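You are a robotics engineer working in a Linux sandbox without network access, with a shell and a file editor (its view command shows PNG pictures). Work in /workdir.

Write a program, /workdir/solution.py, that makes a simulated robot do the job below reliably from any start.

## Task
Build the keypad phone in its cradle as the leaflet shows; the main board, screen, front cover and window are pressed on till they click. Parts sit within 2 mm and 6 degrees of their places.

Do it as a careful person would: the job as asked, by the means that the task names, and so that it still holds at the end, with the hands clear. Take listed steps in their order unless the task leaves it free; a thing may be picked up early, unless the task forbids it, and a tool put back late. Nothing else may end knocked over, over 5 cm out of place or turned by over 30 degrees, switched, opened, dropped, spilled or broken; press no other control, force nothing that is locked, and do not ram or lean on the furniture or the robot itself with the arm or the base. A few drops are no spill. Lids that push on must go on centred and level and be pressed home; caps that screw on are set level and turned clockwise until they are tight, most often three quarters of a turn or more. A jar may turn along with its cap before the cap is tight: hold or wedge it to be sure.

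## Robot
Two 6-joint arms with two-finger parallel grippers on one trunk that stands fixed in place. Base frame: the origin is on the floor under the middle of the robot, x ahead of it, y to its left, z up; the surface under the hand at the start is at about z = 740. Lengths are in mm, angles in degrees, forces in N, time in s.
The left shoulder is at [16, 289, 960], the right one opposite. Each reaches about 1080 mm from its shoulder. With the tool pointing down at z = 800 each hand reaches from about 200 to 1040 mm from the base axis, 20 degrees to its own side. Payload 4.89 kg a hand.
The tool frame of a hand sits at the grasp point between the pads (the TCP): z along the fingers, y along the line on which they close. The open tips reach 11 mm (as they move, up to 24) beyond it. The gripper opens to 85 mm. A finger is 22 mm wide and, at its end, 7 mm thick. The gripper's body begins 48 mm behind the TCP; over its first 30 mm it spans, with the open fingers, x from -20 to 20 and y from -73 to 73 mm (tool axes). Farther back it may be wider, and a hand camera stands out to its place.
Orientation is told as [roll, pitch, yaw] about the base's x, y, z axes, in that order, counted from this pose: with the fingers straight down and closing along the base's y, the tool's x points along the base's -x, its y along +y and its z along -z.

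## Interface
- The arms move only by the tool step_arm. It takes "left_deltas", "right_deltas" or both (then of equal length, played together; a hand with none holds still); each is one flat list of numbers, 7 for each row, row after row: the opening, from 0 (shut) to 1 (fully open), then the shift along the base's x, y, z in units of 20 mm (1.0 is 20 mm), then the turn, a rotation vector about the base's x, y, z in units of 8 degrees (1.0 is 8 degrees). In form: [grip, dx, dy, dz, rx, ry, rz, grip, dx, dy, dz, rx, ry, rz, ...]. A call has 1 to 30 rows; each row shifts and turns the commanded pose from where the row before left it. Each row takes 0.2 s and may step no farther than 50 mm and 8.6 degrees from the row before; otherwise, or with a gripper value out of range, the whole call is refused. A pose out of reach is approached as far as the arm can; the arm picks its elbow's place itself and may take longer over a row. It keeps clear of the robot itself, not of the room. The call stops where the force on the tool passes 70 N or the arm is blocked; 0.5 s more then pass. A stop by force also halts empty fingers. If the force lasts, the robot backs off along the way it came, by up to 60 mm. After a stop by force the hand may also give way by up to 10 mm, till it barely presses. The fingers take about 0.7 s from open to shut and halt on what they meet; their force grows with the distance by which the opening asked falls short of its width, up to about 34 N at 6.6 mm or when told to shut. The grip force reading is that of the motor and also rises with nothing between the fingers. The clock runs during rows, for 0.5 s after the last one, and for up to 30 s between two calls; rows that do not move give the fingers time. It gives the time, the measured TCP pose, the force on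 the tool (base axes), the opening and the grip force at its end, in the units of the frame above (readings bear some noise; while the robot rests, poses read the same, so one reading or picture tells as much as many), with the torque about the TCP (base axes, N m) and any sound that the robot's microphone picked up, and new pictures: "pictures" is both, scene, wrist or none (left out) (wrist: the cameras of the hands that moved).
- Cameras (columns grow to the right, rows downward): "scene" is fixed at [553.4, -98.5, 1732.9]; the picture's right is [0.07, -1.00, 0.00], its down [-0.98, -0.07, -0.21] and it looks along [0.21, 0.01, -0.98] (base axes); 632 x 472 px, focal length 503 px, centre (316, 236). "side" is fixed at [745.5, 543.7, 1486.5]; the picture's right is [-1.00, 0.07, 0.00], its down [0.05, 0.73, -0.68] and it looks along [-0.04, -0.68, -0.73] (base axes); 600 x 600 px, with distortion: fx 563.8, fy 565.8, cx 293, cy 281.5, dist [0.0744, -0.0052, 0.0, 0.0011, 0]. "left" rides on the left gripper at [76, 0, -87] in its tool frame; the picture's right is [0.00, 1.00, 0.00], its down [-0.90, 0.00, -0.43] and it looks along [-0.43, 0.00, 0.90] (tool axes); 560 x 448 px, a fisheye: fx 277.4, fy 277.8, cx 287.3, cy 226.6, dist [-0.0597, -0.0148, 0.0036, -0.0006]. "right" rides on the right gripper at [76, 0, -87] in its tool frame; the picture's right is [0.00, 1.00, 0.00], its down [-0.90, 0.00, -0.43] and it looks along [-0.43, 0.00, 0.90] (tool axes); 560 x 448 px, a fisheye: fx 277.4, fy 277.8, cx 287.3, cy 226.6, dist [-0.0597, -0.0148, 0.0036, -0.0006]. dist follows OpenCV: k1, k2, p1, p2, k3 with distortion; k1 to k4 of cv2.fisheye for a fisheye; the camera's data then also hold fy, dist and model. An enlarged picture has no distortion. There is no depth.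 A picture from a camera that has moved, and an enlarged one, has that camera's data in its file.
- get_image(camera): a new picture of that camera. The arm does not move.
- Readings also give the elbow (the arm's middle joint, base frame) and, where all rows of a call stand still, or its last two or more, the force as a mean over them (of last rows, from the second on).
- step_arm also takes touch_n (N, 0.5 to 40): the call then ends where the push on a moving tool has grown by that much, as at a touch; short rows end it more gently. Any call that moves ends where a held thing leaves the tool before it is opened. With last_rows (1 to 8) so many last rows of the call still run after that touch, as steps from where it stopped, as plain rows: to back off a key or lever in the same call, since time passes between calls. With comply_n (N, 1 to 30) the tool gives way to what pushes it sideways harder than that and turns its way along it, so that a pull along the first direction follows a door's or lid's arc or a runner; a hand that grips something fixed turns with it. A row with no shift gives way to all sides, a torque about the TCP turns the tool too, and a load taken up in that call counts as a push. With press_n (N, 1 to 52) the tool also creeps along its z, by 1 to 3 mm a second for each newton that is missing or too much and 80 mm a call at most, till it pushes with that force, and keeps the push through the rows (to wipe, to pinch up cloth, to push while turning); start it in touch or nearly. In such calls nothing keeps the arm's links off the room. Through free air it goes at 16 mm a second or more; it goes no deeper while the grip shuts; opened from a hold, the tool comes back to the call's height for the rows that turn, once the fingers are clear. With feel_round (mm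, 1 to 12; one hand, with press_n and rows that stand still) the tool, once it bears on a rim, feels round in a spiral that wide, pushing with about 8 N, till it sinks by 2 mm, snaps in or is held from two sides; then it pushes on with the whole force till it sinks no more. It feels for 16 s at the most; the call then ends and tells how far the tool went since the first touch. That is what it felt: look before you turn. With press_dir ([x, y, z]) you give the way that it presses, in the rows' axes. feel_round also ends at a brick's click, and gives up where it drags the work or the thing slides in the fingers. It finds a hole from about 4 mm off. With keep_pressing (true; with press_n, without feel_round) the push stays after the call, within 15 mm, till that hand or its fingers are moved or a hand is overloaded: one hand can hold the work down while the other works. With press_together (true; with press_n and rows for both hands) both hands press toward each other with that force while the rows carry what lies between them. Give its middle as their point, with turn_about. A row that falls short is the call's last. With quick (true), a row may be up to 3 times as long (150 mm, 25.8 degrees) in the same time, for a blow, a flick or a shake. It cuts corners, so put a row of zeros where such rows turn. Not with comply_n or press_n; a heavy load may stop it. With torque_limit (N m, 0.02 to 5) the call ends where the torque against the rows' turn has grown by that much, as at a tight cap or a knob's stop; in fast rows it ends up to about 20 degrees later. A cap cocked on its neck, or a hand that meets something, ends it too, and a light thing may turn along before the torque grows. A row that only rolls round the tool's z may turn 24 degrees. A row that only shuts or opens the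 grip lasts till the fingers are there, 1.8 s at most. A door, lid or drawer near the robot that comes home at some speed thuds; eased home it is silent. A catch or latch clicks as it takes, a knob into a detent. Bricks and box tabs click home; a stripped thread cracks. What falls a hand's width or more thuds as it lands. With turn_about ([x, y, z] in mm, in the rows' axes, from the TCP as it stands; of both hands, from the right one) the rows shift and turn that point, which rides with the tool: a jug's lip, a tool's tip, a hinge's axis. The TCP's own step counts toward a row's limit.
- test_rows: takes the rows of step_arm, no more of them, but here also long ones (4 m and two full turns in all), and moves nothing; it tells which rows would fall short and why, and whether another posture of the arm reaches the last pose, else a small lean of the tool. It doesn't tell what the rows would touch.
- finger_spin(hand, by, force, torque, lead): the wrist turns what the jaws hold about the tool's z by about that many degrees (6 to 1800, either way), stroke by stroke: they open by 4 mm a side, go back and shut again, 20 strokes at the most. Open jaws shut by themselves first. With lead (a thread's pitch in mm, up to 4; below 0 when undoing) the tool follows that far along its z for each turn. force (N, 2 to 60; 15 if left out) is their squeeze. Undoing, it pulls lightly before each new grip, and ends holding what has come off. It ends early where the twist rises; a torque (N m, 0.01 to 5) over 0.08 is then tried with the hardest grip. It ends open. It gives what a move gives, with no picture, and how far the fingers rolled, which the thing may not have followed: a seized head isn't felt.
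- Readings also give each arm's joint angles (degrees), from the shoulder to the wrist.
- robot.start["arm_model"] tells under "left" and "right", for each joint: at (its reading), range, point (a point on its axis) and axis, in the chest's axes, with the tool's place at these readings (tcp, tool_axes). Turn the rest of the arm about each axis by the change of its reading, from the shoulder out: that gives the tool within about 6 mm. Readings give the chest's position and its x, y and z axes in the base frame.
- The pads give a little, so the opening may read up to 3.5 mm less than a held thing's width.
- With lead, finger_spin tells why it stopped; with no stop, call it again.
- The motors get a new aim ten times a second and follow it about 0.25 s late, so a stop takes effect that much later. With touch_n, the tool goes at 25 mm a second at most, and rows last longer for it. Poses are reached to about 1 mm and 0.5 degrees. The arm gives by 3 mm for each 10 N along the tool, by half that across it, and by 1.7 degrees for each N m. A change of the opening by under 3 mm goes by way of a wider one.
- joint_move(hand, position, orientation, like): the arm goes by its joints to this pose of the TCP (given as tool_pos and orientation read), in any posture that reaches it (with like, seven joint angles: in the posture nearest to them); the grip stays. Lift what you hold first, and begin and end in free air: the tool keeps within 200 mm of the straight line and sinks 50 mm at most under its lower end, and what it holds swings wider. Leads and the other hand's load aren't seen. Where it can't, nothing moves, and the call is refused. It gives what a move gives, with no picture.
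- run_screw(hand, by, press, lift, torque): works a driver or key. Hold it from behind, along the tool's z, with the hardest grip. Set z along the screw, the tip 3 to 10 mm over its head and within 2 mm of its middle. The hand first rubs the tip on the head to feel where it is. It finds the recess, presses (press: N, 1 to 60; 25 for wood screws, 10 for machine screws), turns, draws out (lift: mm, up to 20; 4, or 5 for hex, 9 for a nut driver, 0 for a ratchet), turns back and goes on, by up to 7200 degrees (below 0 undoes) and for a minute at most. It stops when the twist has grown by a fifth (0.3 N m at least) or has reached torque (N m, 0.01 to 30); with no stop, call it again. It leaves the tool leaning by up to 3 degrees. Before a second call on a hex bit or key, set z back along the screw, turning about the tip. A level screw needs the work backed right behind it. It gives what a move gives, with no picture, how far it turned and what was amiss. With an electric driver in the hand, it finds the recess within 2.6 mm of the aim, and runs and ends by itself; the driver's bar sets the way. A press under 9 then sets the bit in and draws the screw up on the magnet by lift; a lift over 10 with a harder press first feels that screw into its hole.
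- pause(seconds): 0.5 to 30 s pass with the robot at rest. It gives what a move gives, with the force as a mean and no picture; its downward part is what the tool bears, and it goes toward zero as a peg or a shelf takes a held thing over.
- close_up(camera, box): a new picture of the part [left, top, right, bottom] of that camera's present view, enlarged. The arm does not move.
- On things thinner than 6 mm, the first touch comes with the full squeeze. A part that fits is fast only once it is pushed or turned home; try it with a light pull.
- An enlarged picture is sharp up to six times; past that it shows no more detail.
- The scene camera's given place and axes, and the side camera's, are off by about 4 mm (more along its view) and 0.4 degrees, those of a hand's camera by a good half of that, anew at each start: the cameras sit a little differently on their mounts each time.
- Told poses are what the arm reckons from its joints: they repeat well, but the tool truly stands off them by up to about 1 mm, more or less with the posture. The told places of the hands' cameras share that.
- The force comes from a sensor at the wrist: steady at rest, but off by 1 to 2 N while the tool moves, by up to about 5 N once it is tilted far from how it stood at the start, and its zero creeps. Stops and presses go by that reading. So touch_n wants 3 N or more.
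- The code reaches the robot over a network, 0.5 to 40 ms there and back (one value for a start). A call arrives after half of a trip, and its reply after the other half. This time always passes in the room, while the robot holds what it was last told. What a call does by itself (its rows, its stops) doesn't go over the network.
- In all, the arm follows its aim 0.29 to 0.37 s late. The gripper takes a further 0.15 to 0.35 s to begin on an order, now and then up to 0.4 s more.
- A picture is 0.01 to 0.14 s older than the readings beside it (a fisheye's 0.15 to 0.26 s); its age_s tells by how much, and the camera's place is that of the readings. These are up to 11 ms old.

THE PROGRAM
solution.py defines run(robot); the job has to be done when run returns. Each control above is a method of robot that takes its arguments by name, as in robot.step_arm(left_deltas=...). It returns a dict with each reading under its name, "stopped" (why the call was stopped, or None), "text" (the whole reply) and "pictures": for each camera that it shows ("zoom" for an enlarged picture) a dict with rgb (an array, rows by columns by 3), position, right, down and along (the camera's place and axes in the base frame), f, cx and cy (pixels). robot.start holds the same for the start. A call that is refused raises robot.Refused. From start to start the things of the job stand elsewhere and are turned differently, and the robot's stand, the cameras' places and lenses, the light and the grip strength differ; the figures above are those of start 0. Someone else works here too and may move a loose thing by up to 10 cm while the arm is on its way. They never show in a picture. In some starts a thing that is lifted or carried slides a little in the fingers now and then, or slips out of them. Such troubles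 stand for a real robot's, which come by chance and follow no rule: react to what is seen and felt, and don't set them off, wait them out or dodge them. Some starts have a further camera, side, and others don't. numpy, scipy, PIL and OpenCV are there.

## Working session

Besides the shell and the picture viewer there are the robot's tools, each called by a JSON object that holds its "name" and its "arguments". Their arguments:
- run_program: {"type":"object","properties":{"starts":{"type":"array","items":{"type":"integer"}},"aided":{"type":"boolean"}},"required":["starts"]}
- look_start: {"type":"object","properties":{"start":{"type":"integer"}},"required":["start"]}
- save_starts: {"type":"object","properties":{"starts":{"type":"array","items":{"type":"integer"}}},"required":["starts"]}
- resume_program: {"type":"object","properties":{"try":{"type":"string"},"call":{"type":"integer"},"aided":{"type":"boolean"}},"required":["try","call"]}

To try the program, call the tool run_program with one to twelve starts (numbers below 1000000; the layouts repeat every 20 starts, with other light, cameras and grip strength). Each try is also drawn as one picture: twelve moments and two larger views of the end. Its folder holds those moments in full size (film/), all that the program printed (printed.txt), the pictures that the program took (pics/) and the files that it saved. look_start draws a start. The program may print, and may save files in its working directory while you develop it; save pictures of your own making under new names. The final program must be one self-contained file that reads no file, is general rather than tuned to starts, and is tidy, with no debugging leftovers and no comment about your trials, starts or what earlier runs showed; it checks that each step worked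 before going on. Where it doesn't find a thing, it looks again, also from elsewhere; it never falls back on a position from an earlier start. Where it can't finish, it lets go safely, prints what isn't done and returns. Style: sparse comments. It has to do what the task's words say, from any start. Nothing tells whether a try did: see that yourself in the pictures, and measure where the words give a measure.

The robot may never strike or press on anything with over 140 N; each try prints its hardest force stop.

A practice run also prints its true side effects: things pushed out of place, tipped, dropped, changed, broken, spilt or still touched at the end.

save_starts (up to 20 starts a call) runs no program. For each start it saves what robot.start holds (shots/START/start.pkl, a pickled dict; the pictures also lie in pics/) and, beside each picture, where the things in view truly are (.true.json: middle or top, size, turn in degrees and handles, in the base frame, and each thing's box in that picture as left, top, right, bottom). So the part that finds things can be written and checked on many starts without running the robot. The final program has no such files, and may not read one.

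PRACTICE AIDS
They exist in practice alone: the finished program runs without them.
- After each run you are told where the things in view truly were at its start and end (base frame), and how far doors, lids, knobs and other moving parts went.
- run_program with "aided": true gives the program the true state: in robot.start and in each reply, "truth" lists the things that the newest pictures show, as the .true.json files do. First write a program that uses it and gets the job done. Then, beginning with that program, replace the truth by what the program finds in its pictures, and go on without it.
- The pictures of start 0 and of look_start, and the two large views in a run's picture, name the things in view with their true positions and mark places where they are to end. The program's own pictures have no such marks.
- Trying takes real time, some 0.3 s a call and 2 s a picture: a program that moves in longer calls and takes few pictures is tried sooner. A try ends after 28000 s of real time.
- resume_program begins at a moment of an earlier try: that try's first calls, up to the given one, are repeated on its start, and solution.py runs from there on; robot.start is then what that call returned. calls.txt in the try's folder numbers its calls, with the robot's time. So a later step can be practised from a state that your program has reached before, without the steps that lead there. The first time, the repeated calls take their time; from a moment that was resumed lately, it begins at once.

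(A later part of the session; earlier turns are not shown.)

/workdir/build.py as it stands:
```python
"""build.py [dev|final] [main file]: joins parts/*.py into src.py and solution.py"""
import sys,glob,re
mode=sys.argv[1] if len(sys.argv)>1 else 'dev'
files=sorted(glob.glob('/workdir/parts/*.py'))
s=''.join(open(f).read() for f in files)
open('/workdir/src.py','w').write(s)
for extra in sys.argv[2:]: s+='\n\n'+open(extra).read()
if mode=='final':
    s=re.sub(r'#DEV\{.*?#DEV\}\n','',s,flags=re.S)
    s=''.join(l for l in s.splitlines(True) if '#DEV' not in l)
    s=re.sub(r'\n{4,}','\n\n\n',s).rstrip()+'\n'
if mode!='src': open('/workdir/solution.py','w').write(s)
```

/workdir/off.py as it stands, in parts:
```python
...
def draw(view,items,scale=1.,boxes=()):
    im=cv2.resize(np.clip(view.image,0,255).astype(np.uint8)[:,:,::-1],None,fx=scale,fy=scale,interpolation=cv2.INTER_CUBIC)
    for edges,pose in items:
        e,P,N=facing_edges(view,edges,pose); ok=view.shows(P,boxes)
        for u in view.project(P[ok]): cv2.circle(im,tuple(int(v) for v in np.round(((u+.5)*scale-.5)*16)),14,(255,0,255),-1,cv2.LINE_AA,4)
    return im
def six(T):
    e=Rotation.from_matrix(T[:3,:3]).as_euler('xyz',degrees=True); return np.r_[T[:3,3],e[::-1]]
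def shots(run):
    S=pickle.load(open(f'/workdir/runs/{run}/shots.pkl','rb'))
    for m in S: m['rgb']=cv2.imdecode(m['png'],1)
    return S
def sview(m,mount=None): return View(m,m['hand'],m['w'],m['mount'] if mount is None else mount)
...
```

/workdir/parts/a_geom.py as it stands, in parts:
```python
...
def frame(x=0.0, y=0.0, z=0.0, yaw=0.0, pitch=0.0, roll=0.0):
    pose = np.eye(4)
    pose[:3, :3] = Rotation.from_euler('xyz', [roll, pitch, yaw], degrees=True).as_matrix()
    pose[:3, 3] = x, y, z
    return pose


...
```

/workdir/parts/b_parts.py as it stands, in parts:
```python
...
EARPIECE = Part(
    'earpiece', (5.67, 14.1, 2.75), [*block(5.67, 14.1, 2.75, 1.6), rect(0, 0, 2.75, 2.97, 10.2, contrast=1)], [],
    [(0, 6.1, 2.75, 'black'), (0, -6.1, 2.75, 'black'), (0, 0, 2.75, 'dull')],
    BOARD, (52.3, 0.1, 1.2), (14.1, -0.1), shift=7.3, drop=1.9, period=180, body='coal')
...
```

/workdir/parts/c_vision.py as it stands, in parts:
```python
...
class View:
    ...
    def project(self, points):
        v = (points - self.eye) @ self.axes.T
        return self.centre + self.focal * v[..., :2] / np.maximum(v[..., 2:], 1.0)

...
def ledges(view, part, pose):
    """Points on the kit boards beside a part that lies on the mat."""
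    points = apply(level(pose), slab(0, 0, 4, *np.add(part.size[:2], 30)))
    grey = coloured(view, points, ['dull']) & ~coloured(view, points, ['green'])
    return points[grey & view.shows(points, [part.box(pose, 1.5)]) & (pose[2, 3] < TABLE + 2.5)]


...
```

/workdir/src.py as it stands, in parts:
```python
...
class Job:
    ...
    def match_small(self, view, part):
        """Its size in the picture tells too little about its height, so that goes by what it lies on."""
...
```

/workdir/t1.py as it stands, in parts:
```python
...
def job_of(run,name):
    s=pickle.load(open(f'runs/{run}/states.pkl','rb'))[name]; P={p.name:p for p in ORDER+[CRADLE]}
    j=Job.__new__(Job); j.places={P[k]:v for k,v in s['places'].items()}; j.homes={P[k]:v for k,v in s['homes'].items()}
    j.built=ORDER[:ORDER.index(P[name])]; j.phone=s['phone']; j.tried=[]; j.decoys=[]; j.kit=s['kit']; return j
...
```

```bash
cd /workdir && sed -n 283,340p parts/e_job.py; cat parts/c_vision.py
```

```text
            slid = arm.pose @ pads @ frame(x, 0, 0, yaw, pitch) @ between(pads, arm.held)
            pose, share = fit(view, part.edges, slid, sigma, 1.0)
            matches.append((share - 0.015 * np.linalg.norm((2 * x, yaw, pitch)), share, pose))
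        _, share, pose = max(matches, key=first)
        log('  in hand', round(share, 2), numbers(between(arm.pose, pose) @ np.linalg.inv(frame(yaw=yaw_of(arm.held)))) - (*arm.held[:3, 3], 0, 0, 0), 'w', arm.width, arm.reply[arm.name + '_grasp_force'])  #DEV
        if share < 0.5:
            return 0.0
        arm.held = between(arm.pose, pose)
        return part.apart(guess, pose)

    def inspect(self, part):
        """Finds a part on or by its seat; gives the pose of the seat."""
        TAG[0] = 'inspect ' + part.name  #DEV
        arm = self.arm
        seat = arm.cradle @ self.seat_of(part)
        arm.travel(arm.within_reach(frame(*seat[:2, 3], CRUISE, self.square_yaw(part)) @ frame(50)), 85.0)
        seat, view = self.see_phone(part)
        edges = part.edges[part.edges[:, 5] == 0]
        sigma = (1, 1, 0.05, part.turning, 0.1, 0.1)
        seated = fit(view, edges, seat, sigma, 1.0)
        astray = fit(view, edges, pin_down(view, part, seat, 8, 15, 1.0)[1], sigma, 1.0)
        pose, share = astray if astray[1] > seated[1] + 0.12 else seated
        log('  INSPECT', part.name, round(share, 2), round(crispness(view, part.mark, pose), 2), numbers(between(seat, pose))[[0, 1, 3]])  #DEV
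        self.places[part] = pose
        if share < 0.45 and not self.is_fast(part):
            self.seek(part)
        if part.tumbled and not marked(view, part, pose) and 'look' not in self.tried:
            self.tried.append('look')
            raise Trouble(f'the {part.name} does not show upright in its seat')
        return seat

    # ------------------------------------------------------------ handling

    def square_yaw(self, part):
        """The nearest yaw of the hand at which the fingers lie square to the part's seat."""
        yaws = wrap(yaw_of(self.places[CRADLE]) + part.turn + np.array([0, 180]))
        return min(yaws[np.abs(yaws) < 125], key=lambda yaw: abs(yaw - self.arm.aim[3]))

    def terrain(self, part):
        """Points on all that is known to stand about the part."""
        poses = {other: self.places[CRADLE] @ self.seat_of(other) for other in self.built} | self.others(part)
        stands = [apply(home, slab(0, 0, 0, *np.multiply(other.size[:2], 0.7))) for other, home in self.homes.items()]
        return np.concatenate([apply(pose, other.relief) for other, pose in poses.items()] + stands)

    def choose_grip(self, part):
        """The usual grip, unless something is in the way of the fingers or it has failed."""
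        usual = usual_grip(part)
        terrain = self.terrain(part)
        grips = [usual]
        for turn in (0, 45, 90, 135) if part.round else (0, 90):
            length, width = part.size[1::-1] if turn == 90 else part.size[:2]
            shifts = (0, -7.5, 7.5) if length < 100 else (0, -20, 20)
            grips += [Grip(turn, shift, width, usual.tips - 2.5) for shift in shifts if width < 70]
        grips += [grip._replace(lean=32) for grip in grips if grip.shift == 0 and grip is not usual]
        floor = -0.6 if self.places[part][2, 3] < TABLE + 7 else -9.0
        options = []
        for grip in grips:
            tips = max(grip.tips, floor, grip.heights(self.places[part], terrain).max(initial=-9) + 0.2)
# ---------------------------------------------------------------- vision

LUMA = np.array([0.21, 0.72, 0.07], np.float32)


class View:
    """An enlarged picture of a hand camera, placed by the hand's pose and the camera's mount."""

    def __init__(self, picture, hand, width, mount):
        self.image = cv2.GaussianBlur(picture['rgb'].astype(np.float32), (0, 0), 0.8)
        self.focal = picture['f']
        self.centre = np.array([picture['cx'], picture['cy']])
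        self.hand = hand
        u, _, v = np.linalg.svd([picture['right'], picture['down'], picture['along']])
        self.axes_in_hand = u @ v @ hand[:3, :3]
        self.set_mount(mount)
        slope = np.linalg.norm(self.image[::3, 1:] - self.image[::3, :-1], axis=2)
        self.noise = max(0.5, float(np.median(slope)))
        tip, gap = tip_length(width), width / 2
        self.boxes = [(hand, (-22, -75, 44), (22, 75, 90))]
        for side in (hand, hand @ frame(yaw=180)):
            self.boxes += [(side, (-12, gap - 0.5, -tip - 0.5), (12, gap + 11, 18)),
                           (side, (-20, gap + 2, 10), (20, 75, 44))]

    def set_mount(self, mount):
        self.eye = apply(self.hand, CAMERA + mount[:3])
        self.axes = self.axes_in_hand @ (self.hand @ frame(0, 0, 0, *mount[3:]))[:3, :3].T

    def project(self, points):
        v = (points - self.eye) @ self.axes.T
        return self.centre + self.focal * v[..., :2] / np.maximum(v[..., 2:], 1.0)

    def pixel_size(self, point):
        return np.linalg.norm(point - self.eye) / self.focal

    def sample(self, pixels, image=None):
        pixels = pixels.astype(np.float32)
        return cv2.remap(self.image if image is None else image, pixels[..., 0], pixels[..., 1],
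                         cv2.INTER_LINEAR, borderMode=cv2.BORDER_REPLICATE)

    def shows(self, points, boxes=(), margin=3):
        """Which points lie in the picture, with neither the fingers nor these boxes before them."""
        pixels = self.project(points)
        free = ((pixels > margin) & (pixels < np.array(self.image.shape[1::-1]) - margin)).all(1)
        for pose, low, high in (*self.boxes, *boxes):
            inverse = np.linalg.inv(pose)
            eye = apply(inverse, self.eye)
            ray = apply(inverse, points) - eye + 1e-9
            a, b = (low - eye) / ray, (high - eye) / ray
            enter, leave = np.minimum(a, b).max(1), np.maximum(a, b).min(1)
            free &= (enter > leave) | (enter > 1) | (leave < 0)
        return free


def facing_edges(view, edges, pose):
    points = apply(pose, edges[:, :3])
    normals = edges[:, 3:5] @ pose[:3, :2].T
    sight = view.eye - points
    towards = (normals * sight).sum(1) / np.linalg.norm(sight, axis=1)
    keep = (edges[:, 5] == 0) | (edges[:, 5] * towards > np.where(edges[:, 5] > 0, 0.08, 0.0))
    return edges[keep], points[keep], normals[keep]


def match_edges(view, edges, pose, reach, boxes=()):
    """For each visible model point, the nearest strong edge across it within reach (mm)."""
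    edges, points, normals = facing_edges(view, edges, pose)
    size = view.pixel_size(pose[:3, 3])
    span = max(2.0, reach / size)
    keep = view.shows(points, boxes, span + 4)
    if not keep.any():
        return np.zeros((0, 3)), np.zeros((0, 2)), np.zeros((0, 2)), np.zeros(0)
    edges, points, normals = edges[keep], points[keep], normals[keep]
    pixels = view.project(points)
    along = view.project(points + 0.1 * np.cross(pose[:3, 2], normals)) - pixels
    along /= np.linalg.norm(along, axis=1)[:, None]
    across = np.c_[-along[:, 1], along[:, 0]]
    steps = np.arange(-np.ceil(span) - 1, np.ceil(span) + 1.1, 0.5)
    line = pixels[:, None] + steps[None, :, None] * across[:, None]
    profile = sum(view.sample(line + k * along[:, None]) for k in (-1.5, 0, 1.5)) / 3
    change = profile[:, 2:] - profile[:, :-2]
    slope = np.linalg.norm(change, axis=2)
    slope[edges[:, 6:7] * (change @ LUMA) > 0] = 0
    before, here, after, steps = slope[:, :-2], slope[:, 1:-1], slope[:, 2:], steps[2:-2]
    merit = np.sqrt(here) * np.exp(-1.4 * (steps / span) ** 2)
    merit *= (here > before) & (here >= after) & (here > 1.0 + 1.5 * view.noise)
    at = np.arange(len(points)), merit.argmax(1)
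    bend = np.minimum(before[at] - 2 * here[at] + after[at], -1e-6)
    offset = steps[at[1]] + 0.25 * np.clip((before[at] - after[at]) / bend, -1, 1)
    found = merit[at] > 0
    misses = np.where(found, offset * size, np.inf)
    return edges[found, :3], (pixels + offset[:, None] * across)[found], across[found] * size, misses


def edge_errors(view, match, pose):
    model, pixels, across, _ = match
    return ((view.project(apply(pose, model)) - pixels) * across).sum(1)


def improve(errors, x, sigma, scale):
    """Robust Gauss-Newton steps on errors(x), with a prior about zero of spread sigma."""
    for _ in range(3):
        r = errors(x)
        jacobian = np.stack([(errors(x + 1e-3 * e) - r) / 1e-3 for e in np.eye(len(x))], 1)
        weighted = jacobian.T / (1 + (r / scale) ** 2) / 0.25 ** 2
        x = x - np.linalg.solve(weighted @ jacobian + np.diag(sigma ** -2.0), weighted @ r + x / sigma ** 2)
    return x


def fit(view, edges, guess, sigma, reach=1.5, boxes=()):
    """The pose at which the edges lie on the picture's, and the share of them that do."""
    size = view.pixel_size(guess[:3, 3])
    x, sigma = np.zeros(6), np.array(sigma, float)
    least = max(0.3, 2 * size)
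    for r in (*np.geomspace(max(reach, least), least, 4), least):
        match = match_edges(view, edges, guess @ frame(*x), r, boxes)
        x = improve(lambda x: edge_errors(view, match, guess @ frame(*x)), x, sigma, r / 4)
    pose = guess @ frame(*x)
    return pose, agreement(view, edges, pose, boxes)


def agreement(view, edges, pose, boxes=()):
    size = view.pixel_size(pose[:3, 3])
    misses = match_edges(view, edges, pose, max(0.4, 2 * size), boxes)[3]
    return np.sum(np.abs(misses) < max(0.2, size)) / max(len(misses), 15)


def search(view, edges, middle, radius, yaws, cell, count=4):
    """Level poses within radius of middle (a pose's origin) at which the edges match best."""
    top = middle[2] + np.median(edges[:, 2])
    border = int(np.linalg.norm(edges[:, :2], axis=1).max() / cell + 8 / cell + 2)
    inner = 2 * int(radius / cell) + 1
    axis = (np.arange(inner + 2 * border) - inner // 2 - border) * cell
    grid = np.stack(np.broadcast_arrays(middle[0] + axis[None], middle[1] + axis[:, None], top), -1)
    blur = 0.4 * cell / view.pixel_size(middle)
    flat = view.sample(view.project(grid), cv2.GaussianBlur(view.image, (0, 0), max(blur, 0.3)))
    slopes = cv2.Sobel(flat, -1, 1, 0) / 8 + 1j * cv2.Sobel(flat, -1, 0, 1) / 8
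    energy = (np.abs(slopes) ** 2).sum(2) + (3.0 + 2 * view.noise) ** 2
    unsigned = (slopes ** 2).sum(2) / energy
    signed = slopes @ LUMA * np.sqrt(3 / energy)
    signed *= np.abs(unsigned) / (np.abs(signed) + 0.1)
    turns = np.exp(-2j * np.pi * np.arange(24) / 24)
    maps = [[cv2.GaussianBlur(field.real.astype(np.float32), (0, 0), 0.7) for field in fields]
            for fields in ((unsigned * t ** 2 for t in turns), (-signed * t for t in turns))]
    best, best_yaw = np.full((inner, inner), -1, np.float32), np.zeros((inner, inner))
    for yaw in yaws:
        seen, points, normals = facing_edges(view, edges, frame(*middle, yaw))
        points = view.eye + (points - view.eye) * (top - view.eye[2]) / (points[:, 2:] - view.eye[2])
        cells = np.clip(np.round((points - middle)[:, :2] / cell).astype(int) + border, 0, 2 * border)
        bins = np.round(np.arctan2(normals[:, 1], normals[:, 0]) * 12 / np.pi + 12 * (seen[:, 6] < 0))
        score = np.zeros_like(best)
        for (u, v), k, contrast in zip(cells, bins.astype(int) % 24, seen[:, 6]):
            score += maps[int(contrast != 0)][k][v:v + inner, u:u + inner]
        score /= len(cells)
        best_yaw[score > best] = yaw
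        best = np.maximum(best, score)
    poses = []
    for _ in range(count):
        v, u = np.unravel_index(best.argmax(), best.shape)
        if best[v, u] > 0.15:
            poses.append(frame(*grid[v + border, u + border, :2], middle[2], best_yaw[v, u]))
        cv2.circle(best, (int(u), int(v)), 5, -1, -1)
    return poses


COLOURS = {  # ranges of hue, saturation and value
    'red': (-20, 15, 0.22, 1, 0.2, 2), 'orange': (14, 38, 0.22, 1, 0.3, 2), 'yellow': (34, 85, 0.12, 1, 0.35, 2),
    'gold': (25, 85, 0.12, 1, 0.1, 2), 'tan': (28, 65, 0.12, 0.7, 0.3, 2), 'green': (95, 195, 0.14, 1, 0.12, 2),
    'blue': (200, 255, 0.12, 1, 0.1, 2), 'grey': (-60, 300, 0, 0.25, 0.45, 2), 'dull': (-60, 300, 0, 0.22, 0, 2),
    'black': (-60, 300, 0, 0.6, 0, 0.52), 'coal': (-60, 300, 0, 0.3, 0, 0.45)}


def coloured(view, points, names):
    hsv = cv2.cvtColor(view.sample(view.project(points)[None]) / 255, cv2.COLOR_RGB2HSV)[0]
    hsv[:, 0] = wrap(hsv[:, 0] - 120) + 120
    ranges = np.array([COLOURS[name] for name in names])
    return ((hsv >= ranges[:, ::2]) & (hsv <= ranges[:, 1::2])).all(1)


def crispness(view, edges, pose, boxes=()):
    """How clearly the picture has edges along the model's, from 0 to 1."""
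    edges, points, normals = facing_edges(view, edges, pose)
    step = max(0.15, view.pixel_size(pose[:3, 3]))
    seen = view.shows(points, boxes)
    across, along = (np.diff(view.sample(view.project(np.stack([points - step * d, points + step * d]))), axis=0)[0]
                     for d in (normals, np.cross(pose[:3, 2], normals)))
    across[edges[:, 6] * (across @ LUMA) > 0] = 0
    across, along = (across ** 2).sum(1), (along ** 2).sum(1)
    return ((across - along) / (across + along + (5 + 4 * view.noise) ** 2))[seen].sum() / max(seen.sum(), len(seen) / 3)


def likeness(view, part, pose):
    points = apply(pose, [patch[:3] for patch in part.colours])
    right = coloured(view, points, [patch[3] for patch in part.colours])[view.shows(points)]
    shape = max(0.0, crispness(view, part.outline, pose)) * agreement(view, part.outline, pose)
    return np.sqrt(shape) * (right.mean() ** 1.5 if len(right) else 0.0)


def on_bench(view, part, pose):
    """The share of bare mat or kit board round a part; the leaflet's drawings have little."""
    ring = apply(pose, rect(0, 0, -4, part.size[0] + 16, part.size[1] + 16, step=6)[:, :3])
    return np.mean(coloured(view, ring, ['green']) | coloured(view, ring, ['dull']))


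def ledges(view, part, pose):
    """Points on the kit boards beside a part that lies on the mat."""
    points = apply(level(pose), slab(0, 0, 4, *np.add(part.size[:2], 30)))
    grey = coloured(view, points, ['dull']) & ~coloured(view, points, ['green'])
    return points[grey & view.shows(points, [part.box(pose, 1.5)]) & (pose[2, 3] < TABLE + 2.5)]


def aslant(view, part, guess):
    """Likeness and pose of a part that leans on something; a level match is preferred."""
    sigma = (3, 3, 0.4 if part.small else 5, part.turning, 8, 8)
    pose = fit(view, part.edges, guess, sigma, min(3, part.radius / 6))[0]
    return likeness(view, part, pose) - 0.1, pose


def spot(view, part, guess, radius, turn=180.0, height=None, taken=None, lean=False):
    """Likeness and pose of the best match within radius and turn of the guess.

    With taken, other things and their places, it must lie on the bench apart from those. With lean it may lie aslant.
    """
    cell = max(1.1 * view.pixel_size(guess[:3, 3]), min(part.radius / 35, radius / 8), radius / 150)
    turn = min(turn, part.period / 2)
    yaws = yaw_of(guess) + np.linspace(-turn, turn, 2 * int(np.radians(turn) * part.radius / cell / 1.2) + 1)
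    sigma = (3, 3, height or part.radius / 40, part.turning, 0.01, 0.01)

    def candidates(tilt):
        outline = np.c_[apply(tilt, part.outline[:, :3]), part.outline[:, 3:]]
        poses = search(view, outline, guess[:3, 3], radius, yaws, cell, 2 if taken is None else 6)
        return [pose @ tilt @ frame(yaw=half) for pose in poses for half in (0, 180) if turn > half / 2
                if not any(other.covers(place, pose[:3, 3]) for other, place in taken or ())]

    poses = [fit(view, part.outline, pose, sigma, 2 * cell)[0] for pose in candidates(np.eye(4))]
    matches = [(likeness(view, part, pose), pose) for pose in poses]
    pitch, roll = np.minimum(20, 750 / np.array(part.size[:2]))
    for tilt in ((0, 0), (pitch, 0), (-pitch, 0), (0, roll), (0, -roll)):
        if lean and max(map(first, matches), default=0) < (0.72 if any(tilt) else 0.8):
            starts = candidates(frame(0, 0, 0, 0, *tilt)) if any(tilt) else poses
            matches += [aslant(view, part, pose) for pose in starts]
    if taken is not None:
        matches = [(score * min(1.0, on_bench(view, part, pose) + 0.35), pose) for score, pose in matches]
    return max([(0.0, guess)] + matches, key=first)


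def pin_down(view, part, guess, radius, turn, height, lean=False):
    """A coarse search, then a fine one that tells neighbouring edges apart."""
    coarse = spot(view, part, guess, radius, turn, height, lean=lean)
    guess = frame(*coarse[1][:2, 3], guess[2, 3], yaw_of(coarse[1]))
    return max(coarse, spot(view, part, guess, 3.5, 3, height, lean=lean), key=first)


def changes(before, after, pose):
    """Level poses at the large patches about the cradle in which two views from one place differ."""
    cell = 0.5
    xs, ys = np.meshgrid(np.arange(-82, 82, cell), np.arange(-42, 42, cell))
    grid = apply(pose, np.stack([xs, ys, 0 * xs], -1))
    old, new = (cv2.blur(view.sample(view.project(grid)), (3, 3)) for view in (before, after))
    changed = np.linalg.norm(new - old, axis=2) > 10 + 0.1 * np.linalg.norm(old, axis=2)
    changed = cv2.morphologyEx(changed.astype(np.uint8), cv2.MORPH_OPEN, np.ones((5, 5), np.uint8))
    count, labels = cv2.connectedComponents(changed)
    patches = sorted((grid[labels == label] for label in range(1, count)), key=len, reverse=True)
    return [frame(*patch.mean(0), yaw_of(pose)) for patch in patches if len(patch) > 0.6 * len(patches[0])]


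def marked(view, part, pose):
    """Whether the mark on its top shows; the loudspeaker's mirrors the dark hand."""
    return crispness(view, part.mark, pose) > (0.18 if part.round else 0.45)


def recognise(view, part, finder):
    """Likeness, pose and form of the best match that the finder gives: upright, or else tumbled."""
    score, pose = finder(part)
    if not part.tumbled or score > 0.6 and marked(view, part, pose):
        return score, pose, part
    return max([(0.8 * score, pose, part)] + [(*finder(form), form) for form in part.tumbled], key=first)
```

```bash
cd /workdir && cat parts/a_geom.py parts/b_parts.py
```

```text
"""Builds the keypad phone in its cradle, guided by the hand cameras and by touch."""
from contextlib import suppress
from dataclasses import dataclass
from operator import itemgetter
from typing import NamedTuple

import cv2
import numpy as np
from scipy.spatial.transform import Rotation
import pickle, time  #DEV

TABLE = 740.0
CAMERA = np.array([-76.0, 0.0, 87.0])  # in the hand frame: z up, y along the closing line

first = itemgetter(0)


# ---------------------------------------------------------------- geometry

def frame(x=0.0, y=0.0, z=0.0, yaw=0.0, pitch=0.0, roll=0.0):
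    pose = np.eye(4)
    pose[:3, :3] = Rotation.from_euler('xyz', [roll, pitch, yaw], degrees=True).as_matrix()
    pose[:3, 3] = x, y, z
    return pose


def apply(pose, points):
    return np.asarray(points, float) @ pose[:3, :3].T + pose[:3, 3]


def between(a, b):
    return np.linalg.inv(a) @ b


def yaw_of(pose):
    return np.degrees(np.arctan2(pose[1, 0], pose[0, 0]))


def tilt_of(pose):
    return np.degrees(np.arccos(min(1.0, pose[2, 2])))


def level(pose):
    return frame(*pose[:3, 3], yaw_of(pose))


def raised(pose, height):
    return frame(z=height) @ pose


def wrap(angle, period=360.0):
    return (angle + period / 2) % period - period / 2


def heading(pose, yaw, period):
    """Of the turns of a pose by whole periods, the one nearest to this yaw."""
    turn = yaw_of(pose) - yaw
    return pose @ frame(yaw=wrap(turn, period) - turn)


def tip_length(width):
    """How far the fingertips reach below the TCP at this opening."""
    return np.sqrt(57.2 ** 2 - (width / 2 - 5.5) ** 2) - 32.95


# An edge point is x, y, z, its outward normal, facing and contrast. Facing 1 counts only where
# the normal points to the camera, -1 where it points away. Contrast 1 is brighter inside.

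def rect(x, y, z, length, width, radius=0.0, facing=0, contrast=0, sides='xXyY', step=None):
    step = step or np.clip(np.sqrt(length * width) / 9, 1.0, 4.0)
    points = []
    for side in sides:
        nx, ny = {'x': (-1, 0), 'X': (1, 0), 'y': (0, -1), 'Y': (0, 1)}[side]
        half = (width if nx else length) / 2 - max(radius, 0.4)
        count = max(1, round(2 * half / step))
        for t in ((np.arange(count) + 0.5) / count * 2 - 1) * half:
            points.append([nx * length / 2 + abs(ny) * t, ny * width / 2 + abs(nx) * t, nx, ny])
    count = int(radius * 1.6 / step) if len(sides) == 4 else 0
    for angle in (np.arange(4 * count) + 0.5) * np.pi / 2 / max(count, 1):
        c, s = np.cos(angle), np.sin(angle)
        points.append([np.sign(c) * (length / 2 - radius) + radius * c,
                       np.sign(s) * (width / 2 - radius) + radius * s, c, s])
    return np.array([[x + u, y + v, z, nx, ny, facing, contrast] for u, v, nx, ny in points])


def disc(x, y, z, radius, count, facing=0, contrast=0):
    angles = np.arange(count) * 2 * np.pi / count
    return np.array([[x + radius * c, y + radius * s, z, c, s, facing, contrast]
                     for c, s in zip(np.cos(angles), np.sin(angles))])


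def slab(x, y, z, length, width):
    """Points all over a level rectangle."""
    xs, ys = (np.linspace(-side / 2, side / 2, int(side / 2) + 2) for side in (length, width))
    return np.array([(x + u, y + v, z) for u in xs for v in ys])


def block(length, width, height, radius):
    return [rect(0, 0, height, length, width, radius), rect(0, 0, 0, length, width, radius, facing=1)]


# ---------------------------------------------------------------- the parts

THIRDS = (-1, 0, 1)


@dataclass(eq=False)
class Part:
    """Measures are in the part's frame: x to the phone's top end, z up from its underside.

    A part and its tumbled forms count as the same key.
    """
    name: str
    size: tuple
    outline: list         # edges that show from afar
    detail: list          # edges that show from close by
    colours: list         # x, y, z and colour of patches that tell it from other things
    host: object = None   # the part that it sits on, at seat
    seat: tuple = (0, 0, 0)
    grip: tuple = (0, 0)  # width between the fingers, height of their tips
    rim: float = None     # the thickness of its edge, where that is less than its height
    turn: float = 0       # 0: the fingers close along y, 90: along x
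    shift: float = 0      # along x, from its middle to that of the fingers
    hover: float = 8      # height over the seat at which it is lined up
    drop: float = 0.5     # height at which it is let go, before the fingers meet a rim
    period: float = 360   # it looks the same after this turn
    feel: tuple = None    # a flat spot at which to feel its height
    press: tuple = None   # where the fingertips press it home
    clicks: bool = False
    relief: list = None   # points on its top, where that is not flat
    body: str = None      # the colour of a block that can tumble; its last outline marks its top

    def __post_init__(self):
        self.place = self.host.place @ frame(*self.seat) if self.host else np.eye(4)  # in the finished phone
        self.mark = self.outline[-1]
        self.edges = np.concatenate(self.outline + self.detail)
        self.outline = np.concatenate(self.outline)
        self.radius = np.hypot(*self.size[:2]) / 2
        self.small = self.radius < 15
        self.round = self.period < 5
        self.turning = 0.02 if self.round else 3.0  # how far a fit may turn it
        self.flat = (2, 2, 0.002, self.turning, 0.01, 0.01)  # the spread of a fit at a known height
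        self.rim = self.rim or self.size[2]
        self.feel = self.feel or (0, 0, self.size[2])
        self.press = self.press or (self.feel[0] + self.shift, *self.feel[1:])
        self.relief = np.concatenate(self.relief or [slab(0, 0, self.size[2], *self.size[:2])])
        x, y, z = self.size
        sizes = [self.size] if self.round else [(x, z, y) if x >= y else (z, y, x), self.size]
        self.tumbled = [self.plain(*size) for size in sizes if self.body]

    def __eq__(self, other):
        return self.name == other.name

    def __hash__(self):
        return hash(self.name)

    def plain(self, x, y, z):
        """The part as it shows on its side or face down."""
        patches = [(x * i / 4, y * j / 4, z, self.body) for i in THIRDS for j in THIRDS]
        outline = block(x, y, z, 0.7)
        if self.round:
            outline = [disc(0, 0, z, x / 2, 36, contrast=-1), disc(0, 0, z - self.rim, x / 2, 28, facing=1)]
        return Part(self.name, (x, y, z), outline, [], patches, grip=(min(x, y), max(z - 3.4, -0.3)),
                    turn=90 * (x < y), period=self.period if x == y else 180)

    def apart(self, a, b):
        """How far its corners lie apart, seen from above, in two poses."""
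        off = between(a, b)
        return np.hypot(*off[:2, 3]) + self.radius * np.radians(abs(wrap(yaw_of(off), self.period)))

    def box(self, pose, margin=0.6):
        x, y, z = self.size
        return pose, (-x / 2 - margin, -y / 2 - margin, 0), (x / 2 + margin, y / 2 + margin, z)

    def surround(self, pose, margin):
        return apply(pose, rect(0, 0, self.size[2] / 2, *np.add(self.size[:2], 2 * margin), step=4)[:, :3])

    def covers(self, pose, point, margin=0.0):
        return (np.abs(apply(np.linalg.inv(pose), point)[..., :2]) < np.array(self.size[:2]) / 2 + margin).all(-1)


CRADLE = Part(
    'cradle', (156, 76, 0), [rect(0, 0, 0, 156, 76, 5.2)],
    [disc(x, 0, 1.5, 3.4, 10) for x in (-71.1, 71.1)],
    [(x, y, 0, 'tan') for x in (-66, 0, 66) for y in (-31, 31)], period=180)
SHELL = Part(
    'back shell', (118, 50, 5.7),
    [rect(0, 0, 4.2, 118.4, 50.25, 8.1), disc(38.7, 0, 1.5, 3, 14, contrast=-1), disc(19.1, -8, 3.9, 9.35, 20)],
    [rect(0, 0, 5.7, 111.6, 43.5, 4.8), rect(0, 0, 5.7, 114, 45.8, 6), disc(19.1, -8, 3.9, 10.5, 20),
     *[disc(19.1 + 4 * i, 4 * j - 8, 1.5, 0.65, 4, contrast=-1) for i in THIRDS for j in THIRDS],
     *[disc(52.1 * i, 15.1 * i, 6.8, 2.35, 10) for i in (-1, 1)]],
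    [(-35, 0, 1.5, 'blue'), (-10, 0, 1.5, 'blue'), (38, 13, 1.5, 'blue'), (38, -13, 1.5, 'blue')],
    CRADLE, grip=(50, 1.3), feel=(-12, 0, 1.5),
    relief=[slab(0, 0, 3, 124, 56), slab(0, 0, 4, 118, 50), rect(0, 0, 5.7, 113, 45, 5.5, step=1.5)[:, :3],
            *[slab(51.8 * i, 15 * j, 11 if i != j else 7.1, 3, 3) for i in (-1, 1) for j in (-1, 1)]])
BATTERY = Part(
    'battery', (53, 34, 5),
    [*block(53, 34, 5, 1), rect(23.04, 0, 5, 6, 32.5, contrast=-1, sides='x', step=2)],
    [rect(23.04, 0, 5, 6, 32.5, contrast=-1, sides='XyY', step=1.5)],
    [(0, 14.5, 5, 'yellow'), (0, -14.5, 5, 'yellow'), (23, 11, 5, 'black'), (23, -11, 5, 'black'),
     (23, 0, 5, 'gold')],
    SHELL, (-21.9, 0, 1.5), (34, 1.8), drop=2.7)
MOTOR = Part(
    'vibration motor', (14, 7, 4.76), [*block(14, 7, 4.76, 1.1), rect(0, 0, 4.76, 9.13, 4.16)], [],
    [(5.8, 0, 4.76, 'red'), (-5.8, 0, 4.76, 'red'), (0, 0, 4.76, 'dull')],
    SHELL, (19, 13, 1.5), (7, 2.0), drop=1.6, period=180, body='red')
SPEAKER = Part(
    'loudspeaker', (18.1, 18.1, 4.7),
    [disc(0, 0, 2.86, 9.05, 28), disc(0, 0, 0, 9.05, 28, facing=1), disc(0, 0, 4.7, 5.65, 24, contrast=1)], [],
    [(7.6, 0, 2.9, 'black'), (-7.6, 0, 2.9, 'black'), (0, 7.6, 2.9, 'black'), (0, -7.6, 2.9, 'black'),
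     (0, 0, 4.7, 'dull')],
    SHELL, (19, -8, 1.5), (18.1, -0.3), rim=2.9, drop=4.5, period=1, body='coal')
TORCH = Part(
    'torch lamp', (6.1, 13, 4.7), [*block(6.1, 13, 4.7, 1), disc(0, 0, 4.7, 2.09, 12)], [],
    [(0, 0, 4.7, 'yellow'), (0, 4.5, 4.7, 'grey'), (0, -4.5, 4.7, 'grey')],
    SHELL, (51, 0, 1.5), (6.1, 1.9), turn=90, drop=1.7, period=180, body='grey')
LENS = Part(
    'camera', (11, 11, 5), [*block(11, 11, 5, 0.66), rect(0, 0, 5, 7.15, 7.15)], [],
    [(x, y, 5, 'gold') for x in (-2, 2) for y in (-2, 2)],
    SHELL, (38.7, 0, 1.5), (11, 2.2), shift=-1.7, drop=2.4, period=90, body='dull')
BOARD = Part(
    'main board', (112, 45, 2.9),
    [rect(0, 0, 1.2, 112, 45, 5.7),
     *[disc(x, 12.04 * j, 1.2, 2.52, 6, contrast=1) for x in (-43.14, -35.62, -28.1, -20.58, -7.53) for j in THIRDS]],
    [disc(51.77 * i, -15 * i, 1.2, 1.57, 8) for i in (-1, 1)],
    [(52, 11, 1.2, 'green'), (-31.9, 6, 1.2, 'green'), (-31.9, -6, 1.2, 'green'), (-28.1, 0, 1.2, 'yellow')],
    SHELL, (0, 0, 7.3), (45, -3.2), rim=1.2, drop=2, feel=(18, 0, 1.2), clicks=True)
SCREEN = Part(
    'screen', (46, 36, 3.2),
    [*block(46, 36, 3.2, 0.6), rect(2.49, 0, 3.2, 37.47, 32.36), rect(-20.31, 0, 3.2, 5.29, 22.3, step=2)], [],
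    [(-20.3, 6, 3.2, 'orange'), (-20.3, -6, 3.2, 'orange')],
    BOARD, (24.2, 0, 1.2), (36, 0), drop=2, clicks=True)
MIC = Part(
    'microphone', (5.08, 12, 3), [*block(5.08, 12, 3, 1.6), disc(0, 0, 3, 1.54, 12, contrast=-1)], [],
    [(0, 3.8, 3, 'orange'), (0, -3.8, 3, 'orange'), (0, 0, 3, 'black')],
    BOARD, (-52.4, -4, 1.2), (5.08, 0.1), turn=90, drop=1.1, period=180, body='orange')
EARPIECE = Part(
    'earpiece', (5.67, 14.1, 2.75), [*block(5.67, 14.1, 2.75, 1.6), rect(0, 0, 2.75, 2.97, 10.2, contrast=1)], [],
    [(0, 6.1, 2.75, 'black'), (0, -6.1, 2.75, 'black'), (0, 0, 2.75, 'dull')],
    BOARD, (52.3, 0.1, 1.2), (14.1, -0.1), shift=7.3, drop=1.9, period=180, body='coal')
CALL_KEYS = Part(
    'call keypad', (13, 40, 5.56),
    [*block(13, 40, 2.7, 1.6), disc(0, 0, 5.56, 3.03, 14, contrast=-1),
     *[rect(0, 12.6 * j, 5.56, 10.15, 10.93 if j else 13.14, 3, step=1.7) for j in THIRDS]], [],
    [(0, 12.6, 5.56, 'green'), (0, -12.6, 5.56, 'red'), (0, 0, 5.56, 'black')],
    BOARD, (-7.3, 0, 1.2), (40, -0.4), rim=2.7, shift=-3, drop=2.4)
NUMBER_KEYS = Part(
    'number keypad', (31.7, 39.9, 5.45),
    [*block(31.7, 39.9, 2.65, 1.6),
     *[rect(0.62 + 7.33 * (i - 1.5), 12 * j, 5.45, 6.96, 11.62, 1.5, contrast=1, step=3)
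       for i in range(4) for j in THIRDS]], [],
    [(x, y, 5.45, 'grey') for x in (-10, 11) for y in (-15.5, 15.5)],
    BOARD, (-31.7, 0, 1.2), (39.9, -0.4), rim=2.7, drop=2.4)
COVER = Part(
    'front cover', (118, 50, 9.2),
    [rect(0, 0, 9.2, 118, 50, 8.1), rect(-24.33, 0, 9.2, 44.6, 37, 1), rect(25.93, 0, 9.2, 37, 31.9, 1),
     rect(53.04, 0, 9.2, 1.7, 12.2, contrast=-1, step=1.5)],
    [rect(0, 0, 0, 118, 50, 8.1, facing=1)],
    [(-53, 10, 9.2, 'red'), (-53, -10, 9.2, 'red'), (53, 14, 9.2, 'red'), (53, -14, 9.2, 'red')],
    SHELL, (0, 0, 4.2), (50, 3.5), hover=13, feel=(-24, 21.7, 9.2), press=(11.5, 0, 9.9), clicks=True)
WINDOW = Part(
    'window', (46, 40, 1.5),
    [rect(0, 0, 0, 46, 40, contrast=-1), rect(0, 0, 0, 38.5, 32.44, contrast=1)], [],
    [(21.1, 0, 1.5, 'black'), (-21.1, 0, 1.5, 'black'), (0, 18.1, 1.5, 'black'), (0, -18.1, 1.5, 'black')],
    COVER, (25.8, 0, 9.2), (40, -2.1), drop=3, period=180, clicks=True)

ORDER = [SHELL, BATTERY, MOTOR, SPEAKER, TORCH, LENS, BOARD, SCREEN, MIC, EARPIECE, CALL_KEYS, NUMBER_KEYS,
         COVER, WINDOW]
```

```bash
cd /workdir && cat parts/d_arm.py; cat off.py; cat ed.py; cat lg.sh after.sh part.sh pics.sh
```

```text
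# ---------------------------------------------------------------- the arms

class Trouble(Exception):
    """A step did not work; it may be tried again."""


CRUISE = 806.0  # TCP height at which the fingers clear all that lies on the bench


def numbers(pose):
    roll, pitch, yaw = Rotation.from_matrix(pose[:3, :3]).as_euler('xyz', degrees=True)
    return np.array([*pose[:3, 3], yaw, pitch, roll])


class Arm:
    """Aims and readings are x, y, z, yaw, pitch and roll of the TCP."""

    def __init__(self, robot, name):
        self.robot, self.name = robot, name
        self.shoulder = np.array(robot.start['arm_model'][name]['point'][0][:2]) + robot.start['chest position'][:2]
        self.lens = robot.start['pictures'][name]
        self.mount = np.zeros(6)
        self.cradle = None  # as this arm reckons it
        self.parked = False
        self.opening = 85.0
        self.held = None    # the pose of the part in the hand
        self.carry = None   # the height of its underside on the way
        self.sounds = ''
        self.read(robot.start)
        self.aim = self.measured.copy()

    def read(self, reply):
        self.reply = reply
        self.measured = np.r_[reply[self.name + '_tool_pos'], reply[self.name + '_orientation'][::-1]]
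        self.pose = frame(*self.measured)
        self.width = reply[self.name + '_grip_width']
        self.force = np.array(reply[self.name + '_force'])
        self.sounds += str(reply.get('heard', '')).replace('click', 'snap')

    @property
    def tip_height(self):
        return self.measured[2] - tip_length(self.width)

    @property
    def gripping(self):
        return self.opening > 0 and self.width > self.opening + 1.5 and self.reply[self.name + '_grasp_force'] > 2.5

    def spare_reach(self, point):
        span = 100 + np.sqrt(817.0 ** 2 - (max(point[2], CRUISE) - 718) ** 2)
        return np.hypot(span, 127) - np.linalg.norm(point[:2] - self.shoulder)

    def strain(self, pose):
        """Grows as the hand turns far round, or leans away from the shoulder."""
        inward, yaw = self.shoulder - pose[:2, 3], abs(yaw_of(pose))
        return yaw // 125 * 10 + yaw / 200 - 5 * pose[:2, 2] @ inward / np.linalg.norm(inward)

    def within_reach(self, pose, margin=15):
        pose = pose.copy()
        inward = self.shoulder - pose[:2, 3]
        pose[:2, 3] += inward / np.linalg.norm(inward) * max(0, margin - self.spare_reach(pose[:3, 3]))
        return pose

    def play(self, aims, **options):
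        """Runs one row for each aim; returns why it stopped, if it did."""
        self.parked = False
        for start in range(0, len(aims), 30):
            rows = []
            for aim in aims[start:start + 30]:
                step = np.round(aim - self.aim, 1)
                turn = frame(*self.aim + step)[:3, :3] @ frame(*self.aim)[:3, :3].T
                rows += [np.clip((self.opening + 0.4) / 85, 0, 1) if self.opening else 0, *step[:3] / 20,
                         *Rotation.from_matrix(turn).as_rotvec(degrees=True) / 8]
                self.aim = self.aim + step
            try:
                self.read(self.robot.step_arm(**{self.name + '_deltas': [float(v) for v in rows]}, **options))
            except self.robot.Refused as refusal:
                raise Trouble(str(refusal)) from refusal
            trace(self, len(rows) // 7, options)  #DEV
            if self.reply['stopped']:
                return self.reply['stopped']
        return None

    def wait(self, rows=2, **options):
        return self.play([self.aim] * rows, **options)

    def follow(self, aims):
        stop = self.play([*aims, aims[-1], aims[-1]])
        if not stop and np.abs(self.measured - self.aim).max() > 1.2:
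            stop = self.wait(3)
        miss = self.measured - self.aim
        if stop or np.abs(miss).max() > 3.0:
            self.aim = self.measured.copy()
            raise Trouble((stop or f'the {self.name} arm fell short').split(';')[0])
        self.aim = self.aim + np.where(np.abs(miss) > 0.9, 0.7, 0.12) * miss

    def move(self, *poses, step=45.0):
        aims = [self.aim]
        for goal in map(numbers, poses):
            leg = goal - aims[-1]
            count = int(max(np.linalg.norm(leg[:3]) / step, np.abs(leg[3:]).sum() / 8.2)) + 1
            aims += list(np.linspace(aims[-1], goal, count + 1)[1:])
        self.follow(aims[1:])

    def travel(self, pose, opening=None):
        """Goes up, across and down; the fingers open or shut on the way."""
        height, step = (CRUISE, 45.0) if self.held is None else (self.carry - pose[2, :3] @ self.held[:3, 3], 28.0)
        self.opening = self.opening if opening is None else opening
        self.move(*(raised(p, max(0.0, height - p[2, 3])) for p in (frame(*self.aim), pose)), pose, step=step)

    def settle(self, pose, tolerance):
        """The arm stops anywhere in its dead band, so it comes at the pose anew until it is close."""
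        goal, tolerance = numbers(pose), np.array(tolerance, float)
        for attempt in range(25):
            off = np.abs(self.measured - goal) > tolerance * 1.04 ** attempt
            if not off.any():
                break
            sign = (-1) ** attempt
            away = goal + off * (2.4 + attempt * 0.37 % 1.2) * np.array([sign, sign, 1, sign / 2, sign / 2, sign / 2])
            self.follow([away, *np.linspace(away, goal, 4)])

    def lower(self, depth, force=3.0, step=1.0):
        """Goes down by depth at most; tells whether it met something."""
        aims = np.linspace(self.aim, self.aim - [0, 0, depth, 0, 0, 0], int(depth / step) + 2)[1:]
        stop = self.play([*aims, aims[-1]], touch_n=force)
        if stop:
            self.aim[2] = self.measured[2]
        return bool(stop)

    def rise(self, height):
        self.move(raised(frame(*self.aim), height), step=6.0)

    def back_off(self, height=8.0):
        """Rises from a push, under which the arm has given way from its aim by an unknown amount."""
        top = self.aim + [0, 0, height + 0.3 * max(self.force[2], 0), 0, 0, 0]
        self.play([*np.linspace(self.aim, top, 4)[1:], top, top])
        self.aim = self.measured.copy()

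    def set_opening(self, opening):
        self.opening = opening
        self.wait(3)

    def park(self):
        if not self.parked:
            self.travel(frame(self.shoulder[0] + 370, self.shoulder[1] * 1.12, TABLE + 240), 85.0)
            self.parked = True

    def look(self, points):
        """An enlarged picture that takes in these points."""
        down = np.array([0.9025, 0, 0.4306])
        v = apply(np.linalg.inv(self.pose), points) - CAMERA - self.mount[:3]
        v = v @ np.array([(0, 1, 0), down, np.cross((0, 1, 0), down)]).T
        off_axis = np.linalg.norm(v[:, :2], axis=1) + 1e-9
        angle = np.arctan2(off_axis, v[:, 2])
        bent = angle * np.polyval([*self.lens['dist'][::-1], 1], angle ** 2)
        pixels = self.lens['f'] * v[:, :2] * (bent / off_axis)[:, None] + (self.lens['cx'], self.lens['cy'])
        limits = np.array(self.lens['rgb'].shape[1::-1])
        half = np.clip(np.ptp(pixels, axis=0) / 2 + 3, 40, limits / 2)
        middle = np.clip((pixels.min(0) + pixels.max(0)) / 2, half, limits - half)
        box = [int(v) for v in (*(middle - half), *(middle + half))]
        picture = self.robot.close_up(camera=self.name, box=box)['pictures']['zoom']
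        keep(picture, self, box)  #DEV
        return View(picture, self.pose, self.width, self.mount)


def around(point, radius):
    return point + radius * disc(0, 0, 0, 1, 12)[:, :3]


#DEV{
SHOTS = []
TAG = ['']
CALLS = [0]


def log(*a):
    with open('log.txt', 'a') as f:
        print(*a, file=f)


def keep(picture, arm, box):
    CALLS[0] += 1
    m = {k: v for k, v in picture.items() if k != 'rgb'}
    m.update(png=cv2.imencode('.png', picture['rgb'])[1], hand=arm.pose, w=arm.width, mount=arm.mount.copy(), arm=arm.name, tag=TAG[0], box=box)
    SHOTS.append(m)
    log(f'    [picture {len(SHOTS) - 1} {TAG[0]} box {box} f {picture["f"]}]')


def trace(arm, rows, options):
    CALLS[0] += 1
    r = arm.reply
    extra = {k: v for k, v in r.items() if k not in ('text', 'pictures', 'stopped', 't') and not k.startswith(('left', 'right', 'chest', 'truth', 'stopped'))}
    log(f'      #{CALLS[0]} {arm.name[0]} t={r["t"]:.1f} n={rows} at', np.round(arm.measured, 1), 'err', np.round(arm.measured - arm.aim, 1), 'F', arm.force, f'o={arm.opening:.1f} w={arm.width} g={r[arm.name + "_grasp_force"]}', options or '', (r['stopped'] or '')[:110], extra or '')
    if r.get('heard'): log('  HEARD', r['heard'], CALLS[0])


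STATES = {}


def state(job, part):
    STATES[part.name] = dict(call=CALLS[0], places={k.name: v.copy() for k, v in job.places.items()}, phone=job.phone.copy(), kit=job.kit, homes={k.name: v for k, v in job.homes.items()},
        arm=job.arms.index(job.arm), arms=[{k: (v.copy() if isinstance(v, np.ndarray) else v) for k, v in vars(a).items() if k not in ('robot', 'reply', 'lens')} for a in job.arms],
        lens=[{k: a.lens[k] for k in ('f', 'cx', 'cy', 'dist')} for a in job.arms])


def dump():
    pickle.dump(STATES, open('states.pkl', 'wb'))
    pickle.dump(SHOTS, open('shots.pkl', 'wb'))


np.set_printoptions(suppress=True, linewidth=250, precision=2)
#DEV}
import importlib,pickle,sys,time
import numpy as np,cv2
import src
from src import *
from mont import mont
np.set_printoptions(suppress=True,linewidth=200,precision=2)
def hand_of(m): return frame(*m['tp'],m['to'][2],m['to'][1],m['to'][0])
def view_of(m,mount=np.zeros(6)): return View(m,hand_of(m),m['w'],mount)
def draw(view,items,scale=1.,boxes=()):
    im=cv2.resize(np.clip(view.image,0,255).astype(np.uint8)[:,:,::-1],None,fx=scale,fy=scale,interpolation=cv2.INTER_CUBIC)
    for edges,pose in items:
        e,P,N=facing_edges(view,edges,pose); ok=view.shows(P,boxes)
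        for u in view.project(P[ok]): cv2.circle(im,tuple(int(v) for v in np.round(((u+.5)*scale-.5)*16)),14,(255,0,255),-1,cv2.LINE_AA,4)
    return im
def six(T):
    e=Rotation.from_matrix(T[:3,:3]).as_euler('xyz',degrees=True); return np.r_[T[:3,3],e[::-1]]
def shots(run):
    S=pickle.load(open(f'/workdir/runs/{run}/shots.pkl','rb'))
    for m in S: m['rgb']=cv2.imdecode(m['png'],1)
    return S
def sview(m,mount=None): return View(m,m['hand'],m['w'],m['mount'] if mount is None else mount)
TN={'back shell':SHELL,'slim battery':BATTERY,'round loudspeaker':SPEAKER,'vibration motor':MOTOR,'square camera':LENS,'torch lamp':TORCH,'earpiece':EARPIECE,'microphone':MIC,'number keypad':NUMBER_KEYS,'call keypad':CALL_KEYS,'main board':BOARD,'small screen':SCREEN,'front cover':COVER,'screen window':WINDOW}
def tposes(i):
    import dev
    return {TN[k]:frame(*t['centre'][:2],t['foot_top_z'][0],t['yaw']) for k,t in dev.truth(i%20).items() if k in TN}
def sub(f,a,b,n=1):
    f={'A':'parts/a_geom.py','B':'parts/b_parts.py','C':'parts/c_vision.py','D':'parts/d_arm.py','J':'parts/e_job.py'}.get(f,f)
    s=open('/workdir/'+f).read(); assert a in s,(f,a); open('/workdir/'+f,'w').write(s.replace(a,b,n))
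#!/bin/bash
grep -v -e '^      #' -e '  seen' -e '\[picture' /workdir/runs/$1*/log.txt | cut -c1-${2:-170}
#!/bin/bash
# after.sh RUN 'part' lines: log from the test drop of that part
grep -v -e '^      #' -e '  seen' -e 'phone:' -e '^PART' /workdir/runs/$1/log.txt | sed -n "/LET GO $2/,\$p" | sed -E 's/ box .*//; s/ +/ /g; s/np.float64\(([-0-9]+\.[0-9]{1,2})[0-9]*\)/\1/g; s/(lean=-?[0-9]+\)) .*/\1/; s/ -?0\.( |\])/ 0\1/g; s/array//g; s/(\.[0-9])[0-9]+( |\]|,)/\1\2/g; s/ moved \[[^]]*\]//' | cut -c1-120 | tr '\n' '|' | sed 's/| \[picture \([0-9]*\)[^|]*/ <\1>/g' | tr '|' '\n' | sed -E 's/(<[0-9]+>)( <[0-9]+>)+( <[0-9]+>)/\1..\3/' | head -${3:-30}
#!/bin/bash
# part.sh RUN 'part' lines
grep -v -e '^      #' -e '  seen' -e 'phone:' /workdir/runs/$1/log.txt | sed -n "/^PART $2/,\$p" | sed -E 's/ box .*//; s/ +/ /g; s/np.float64\(([-0-9]+\.[0-9]{1,2})[0-9]*\)/\1/g; s/(lean=-?[0-9]+\)) .*/\1/; s/ -?0\.( |\])/ 0\1/g' | cut -c1-130 | tr '\n' '|' | sed 's/| \[picture \([0-9]*\)[^|]*/ <\1>/g' | tr '|' '\n' | head -${3:-30}
#!/bin/bash
# pics.sh RUN 'part' n [skip]: numbers of the first n pictures after its test drop
sed -n "/LET GO $2/,\$p" /workdir/runs/$1/log.txt | grep -o 'picture [0-9]*' | awk '{print $2}' | tail -n +$((${4:-0}+1)) | head -$3 | paste -sd,
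```

```bash
cd /workdir && python3 build.py src && cat > t2.py <<'E'
from t1 import *
ims=[]
for i,last in ((148,frame(647.7,91,743.7,-155)),(151,frame(540,-140,740,-97))):
    j=job_of('042_start5',EARPIECE.name); part=EARPIECE
    j.homes[part]=j.places.get(part,frame()); j.places[part]=last
    v=sview(shots('042_start5')[i]); s,p,f=j.match_small(v,part)
    L=ledges(v,f,p); print(s,six(p),f.size,len(L))
    im=draw(v,[(f.outline,p)],1.0)
    for u in v.project(L): cv2.circle(im,(int(u[0]),int(u[1])),3,(0,255,255),-1)
    ims.append(cv2.resize(im,(600,int(600*im.shape[0]/im.shape[1]))))
h=min(i.shape[0] for i in ims)
cv2.imwrite('v/a.png',np.hstack([i[:h] for i in ims]))
E
python3 t2.py
```

```text
0.8322134697443793 [649.69  91.3  741.07  25.28   0.     0.  ] (5.67, 14.1, 2.75) 22
0.6498334761643199 [ 540.23 -139.86  741.09   81.8     0.     -0.  ] (5.67, 14.1, 2.75) 22
```

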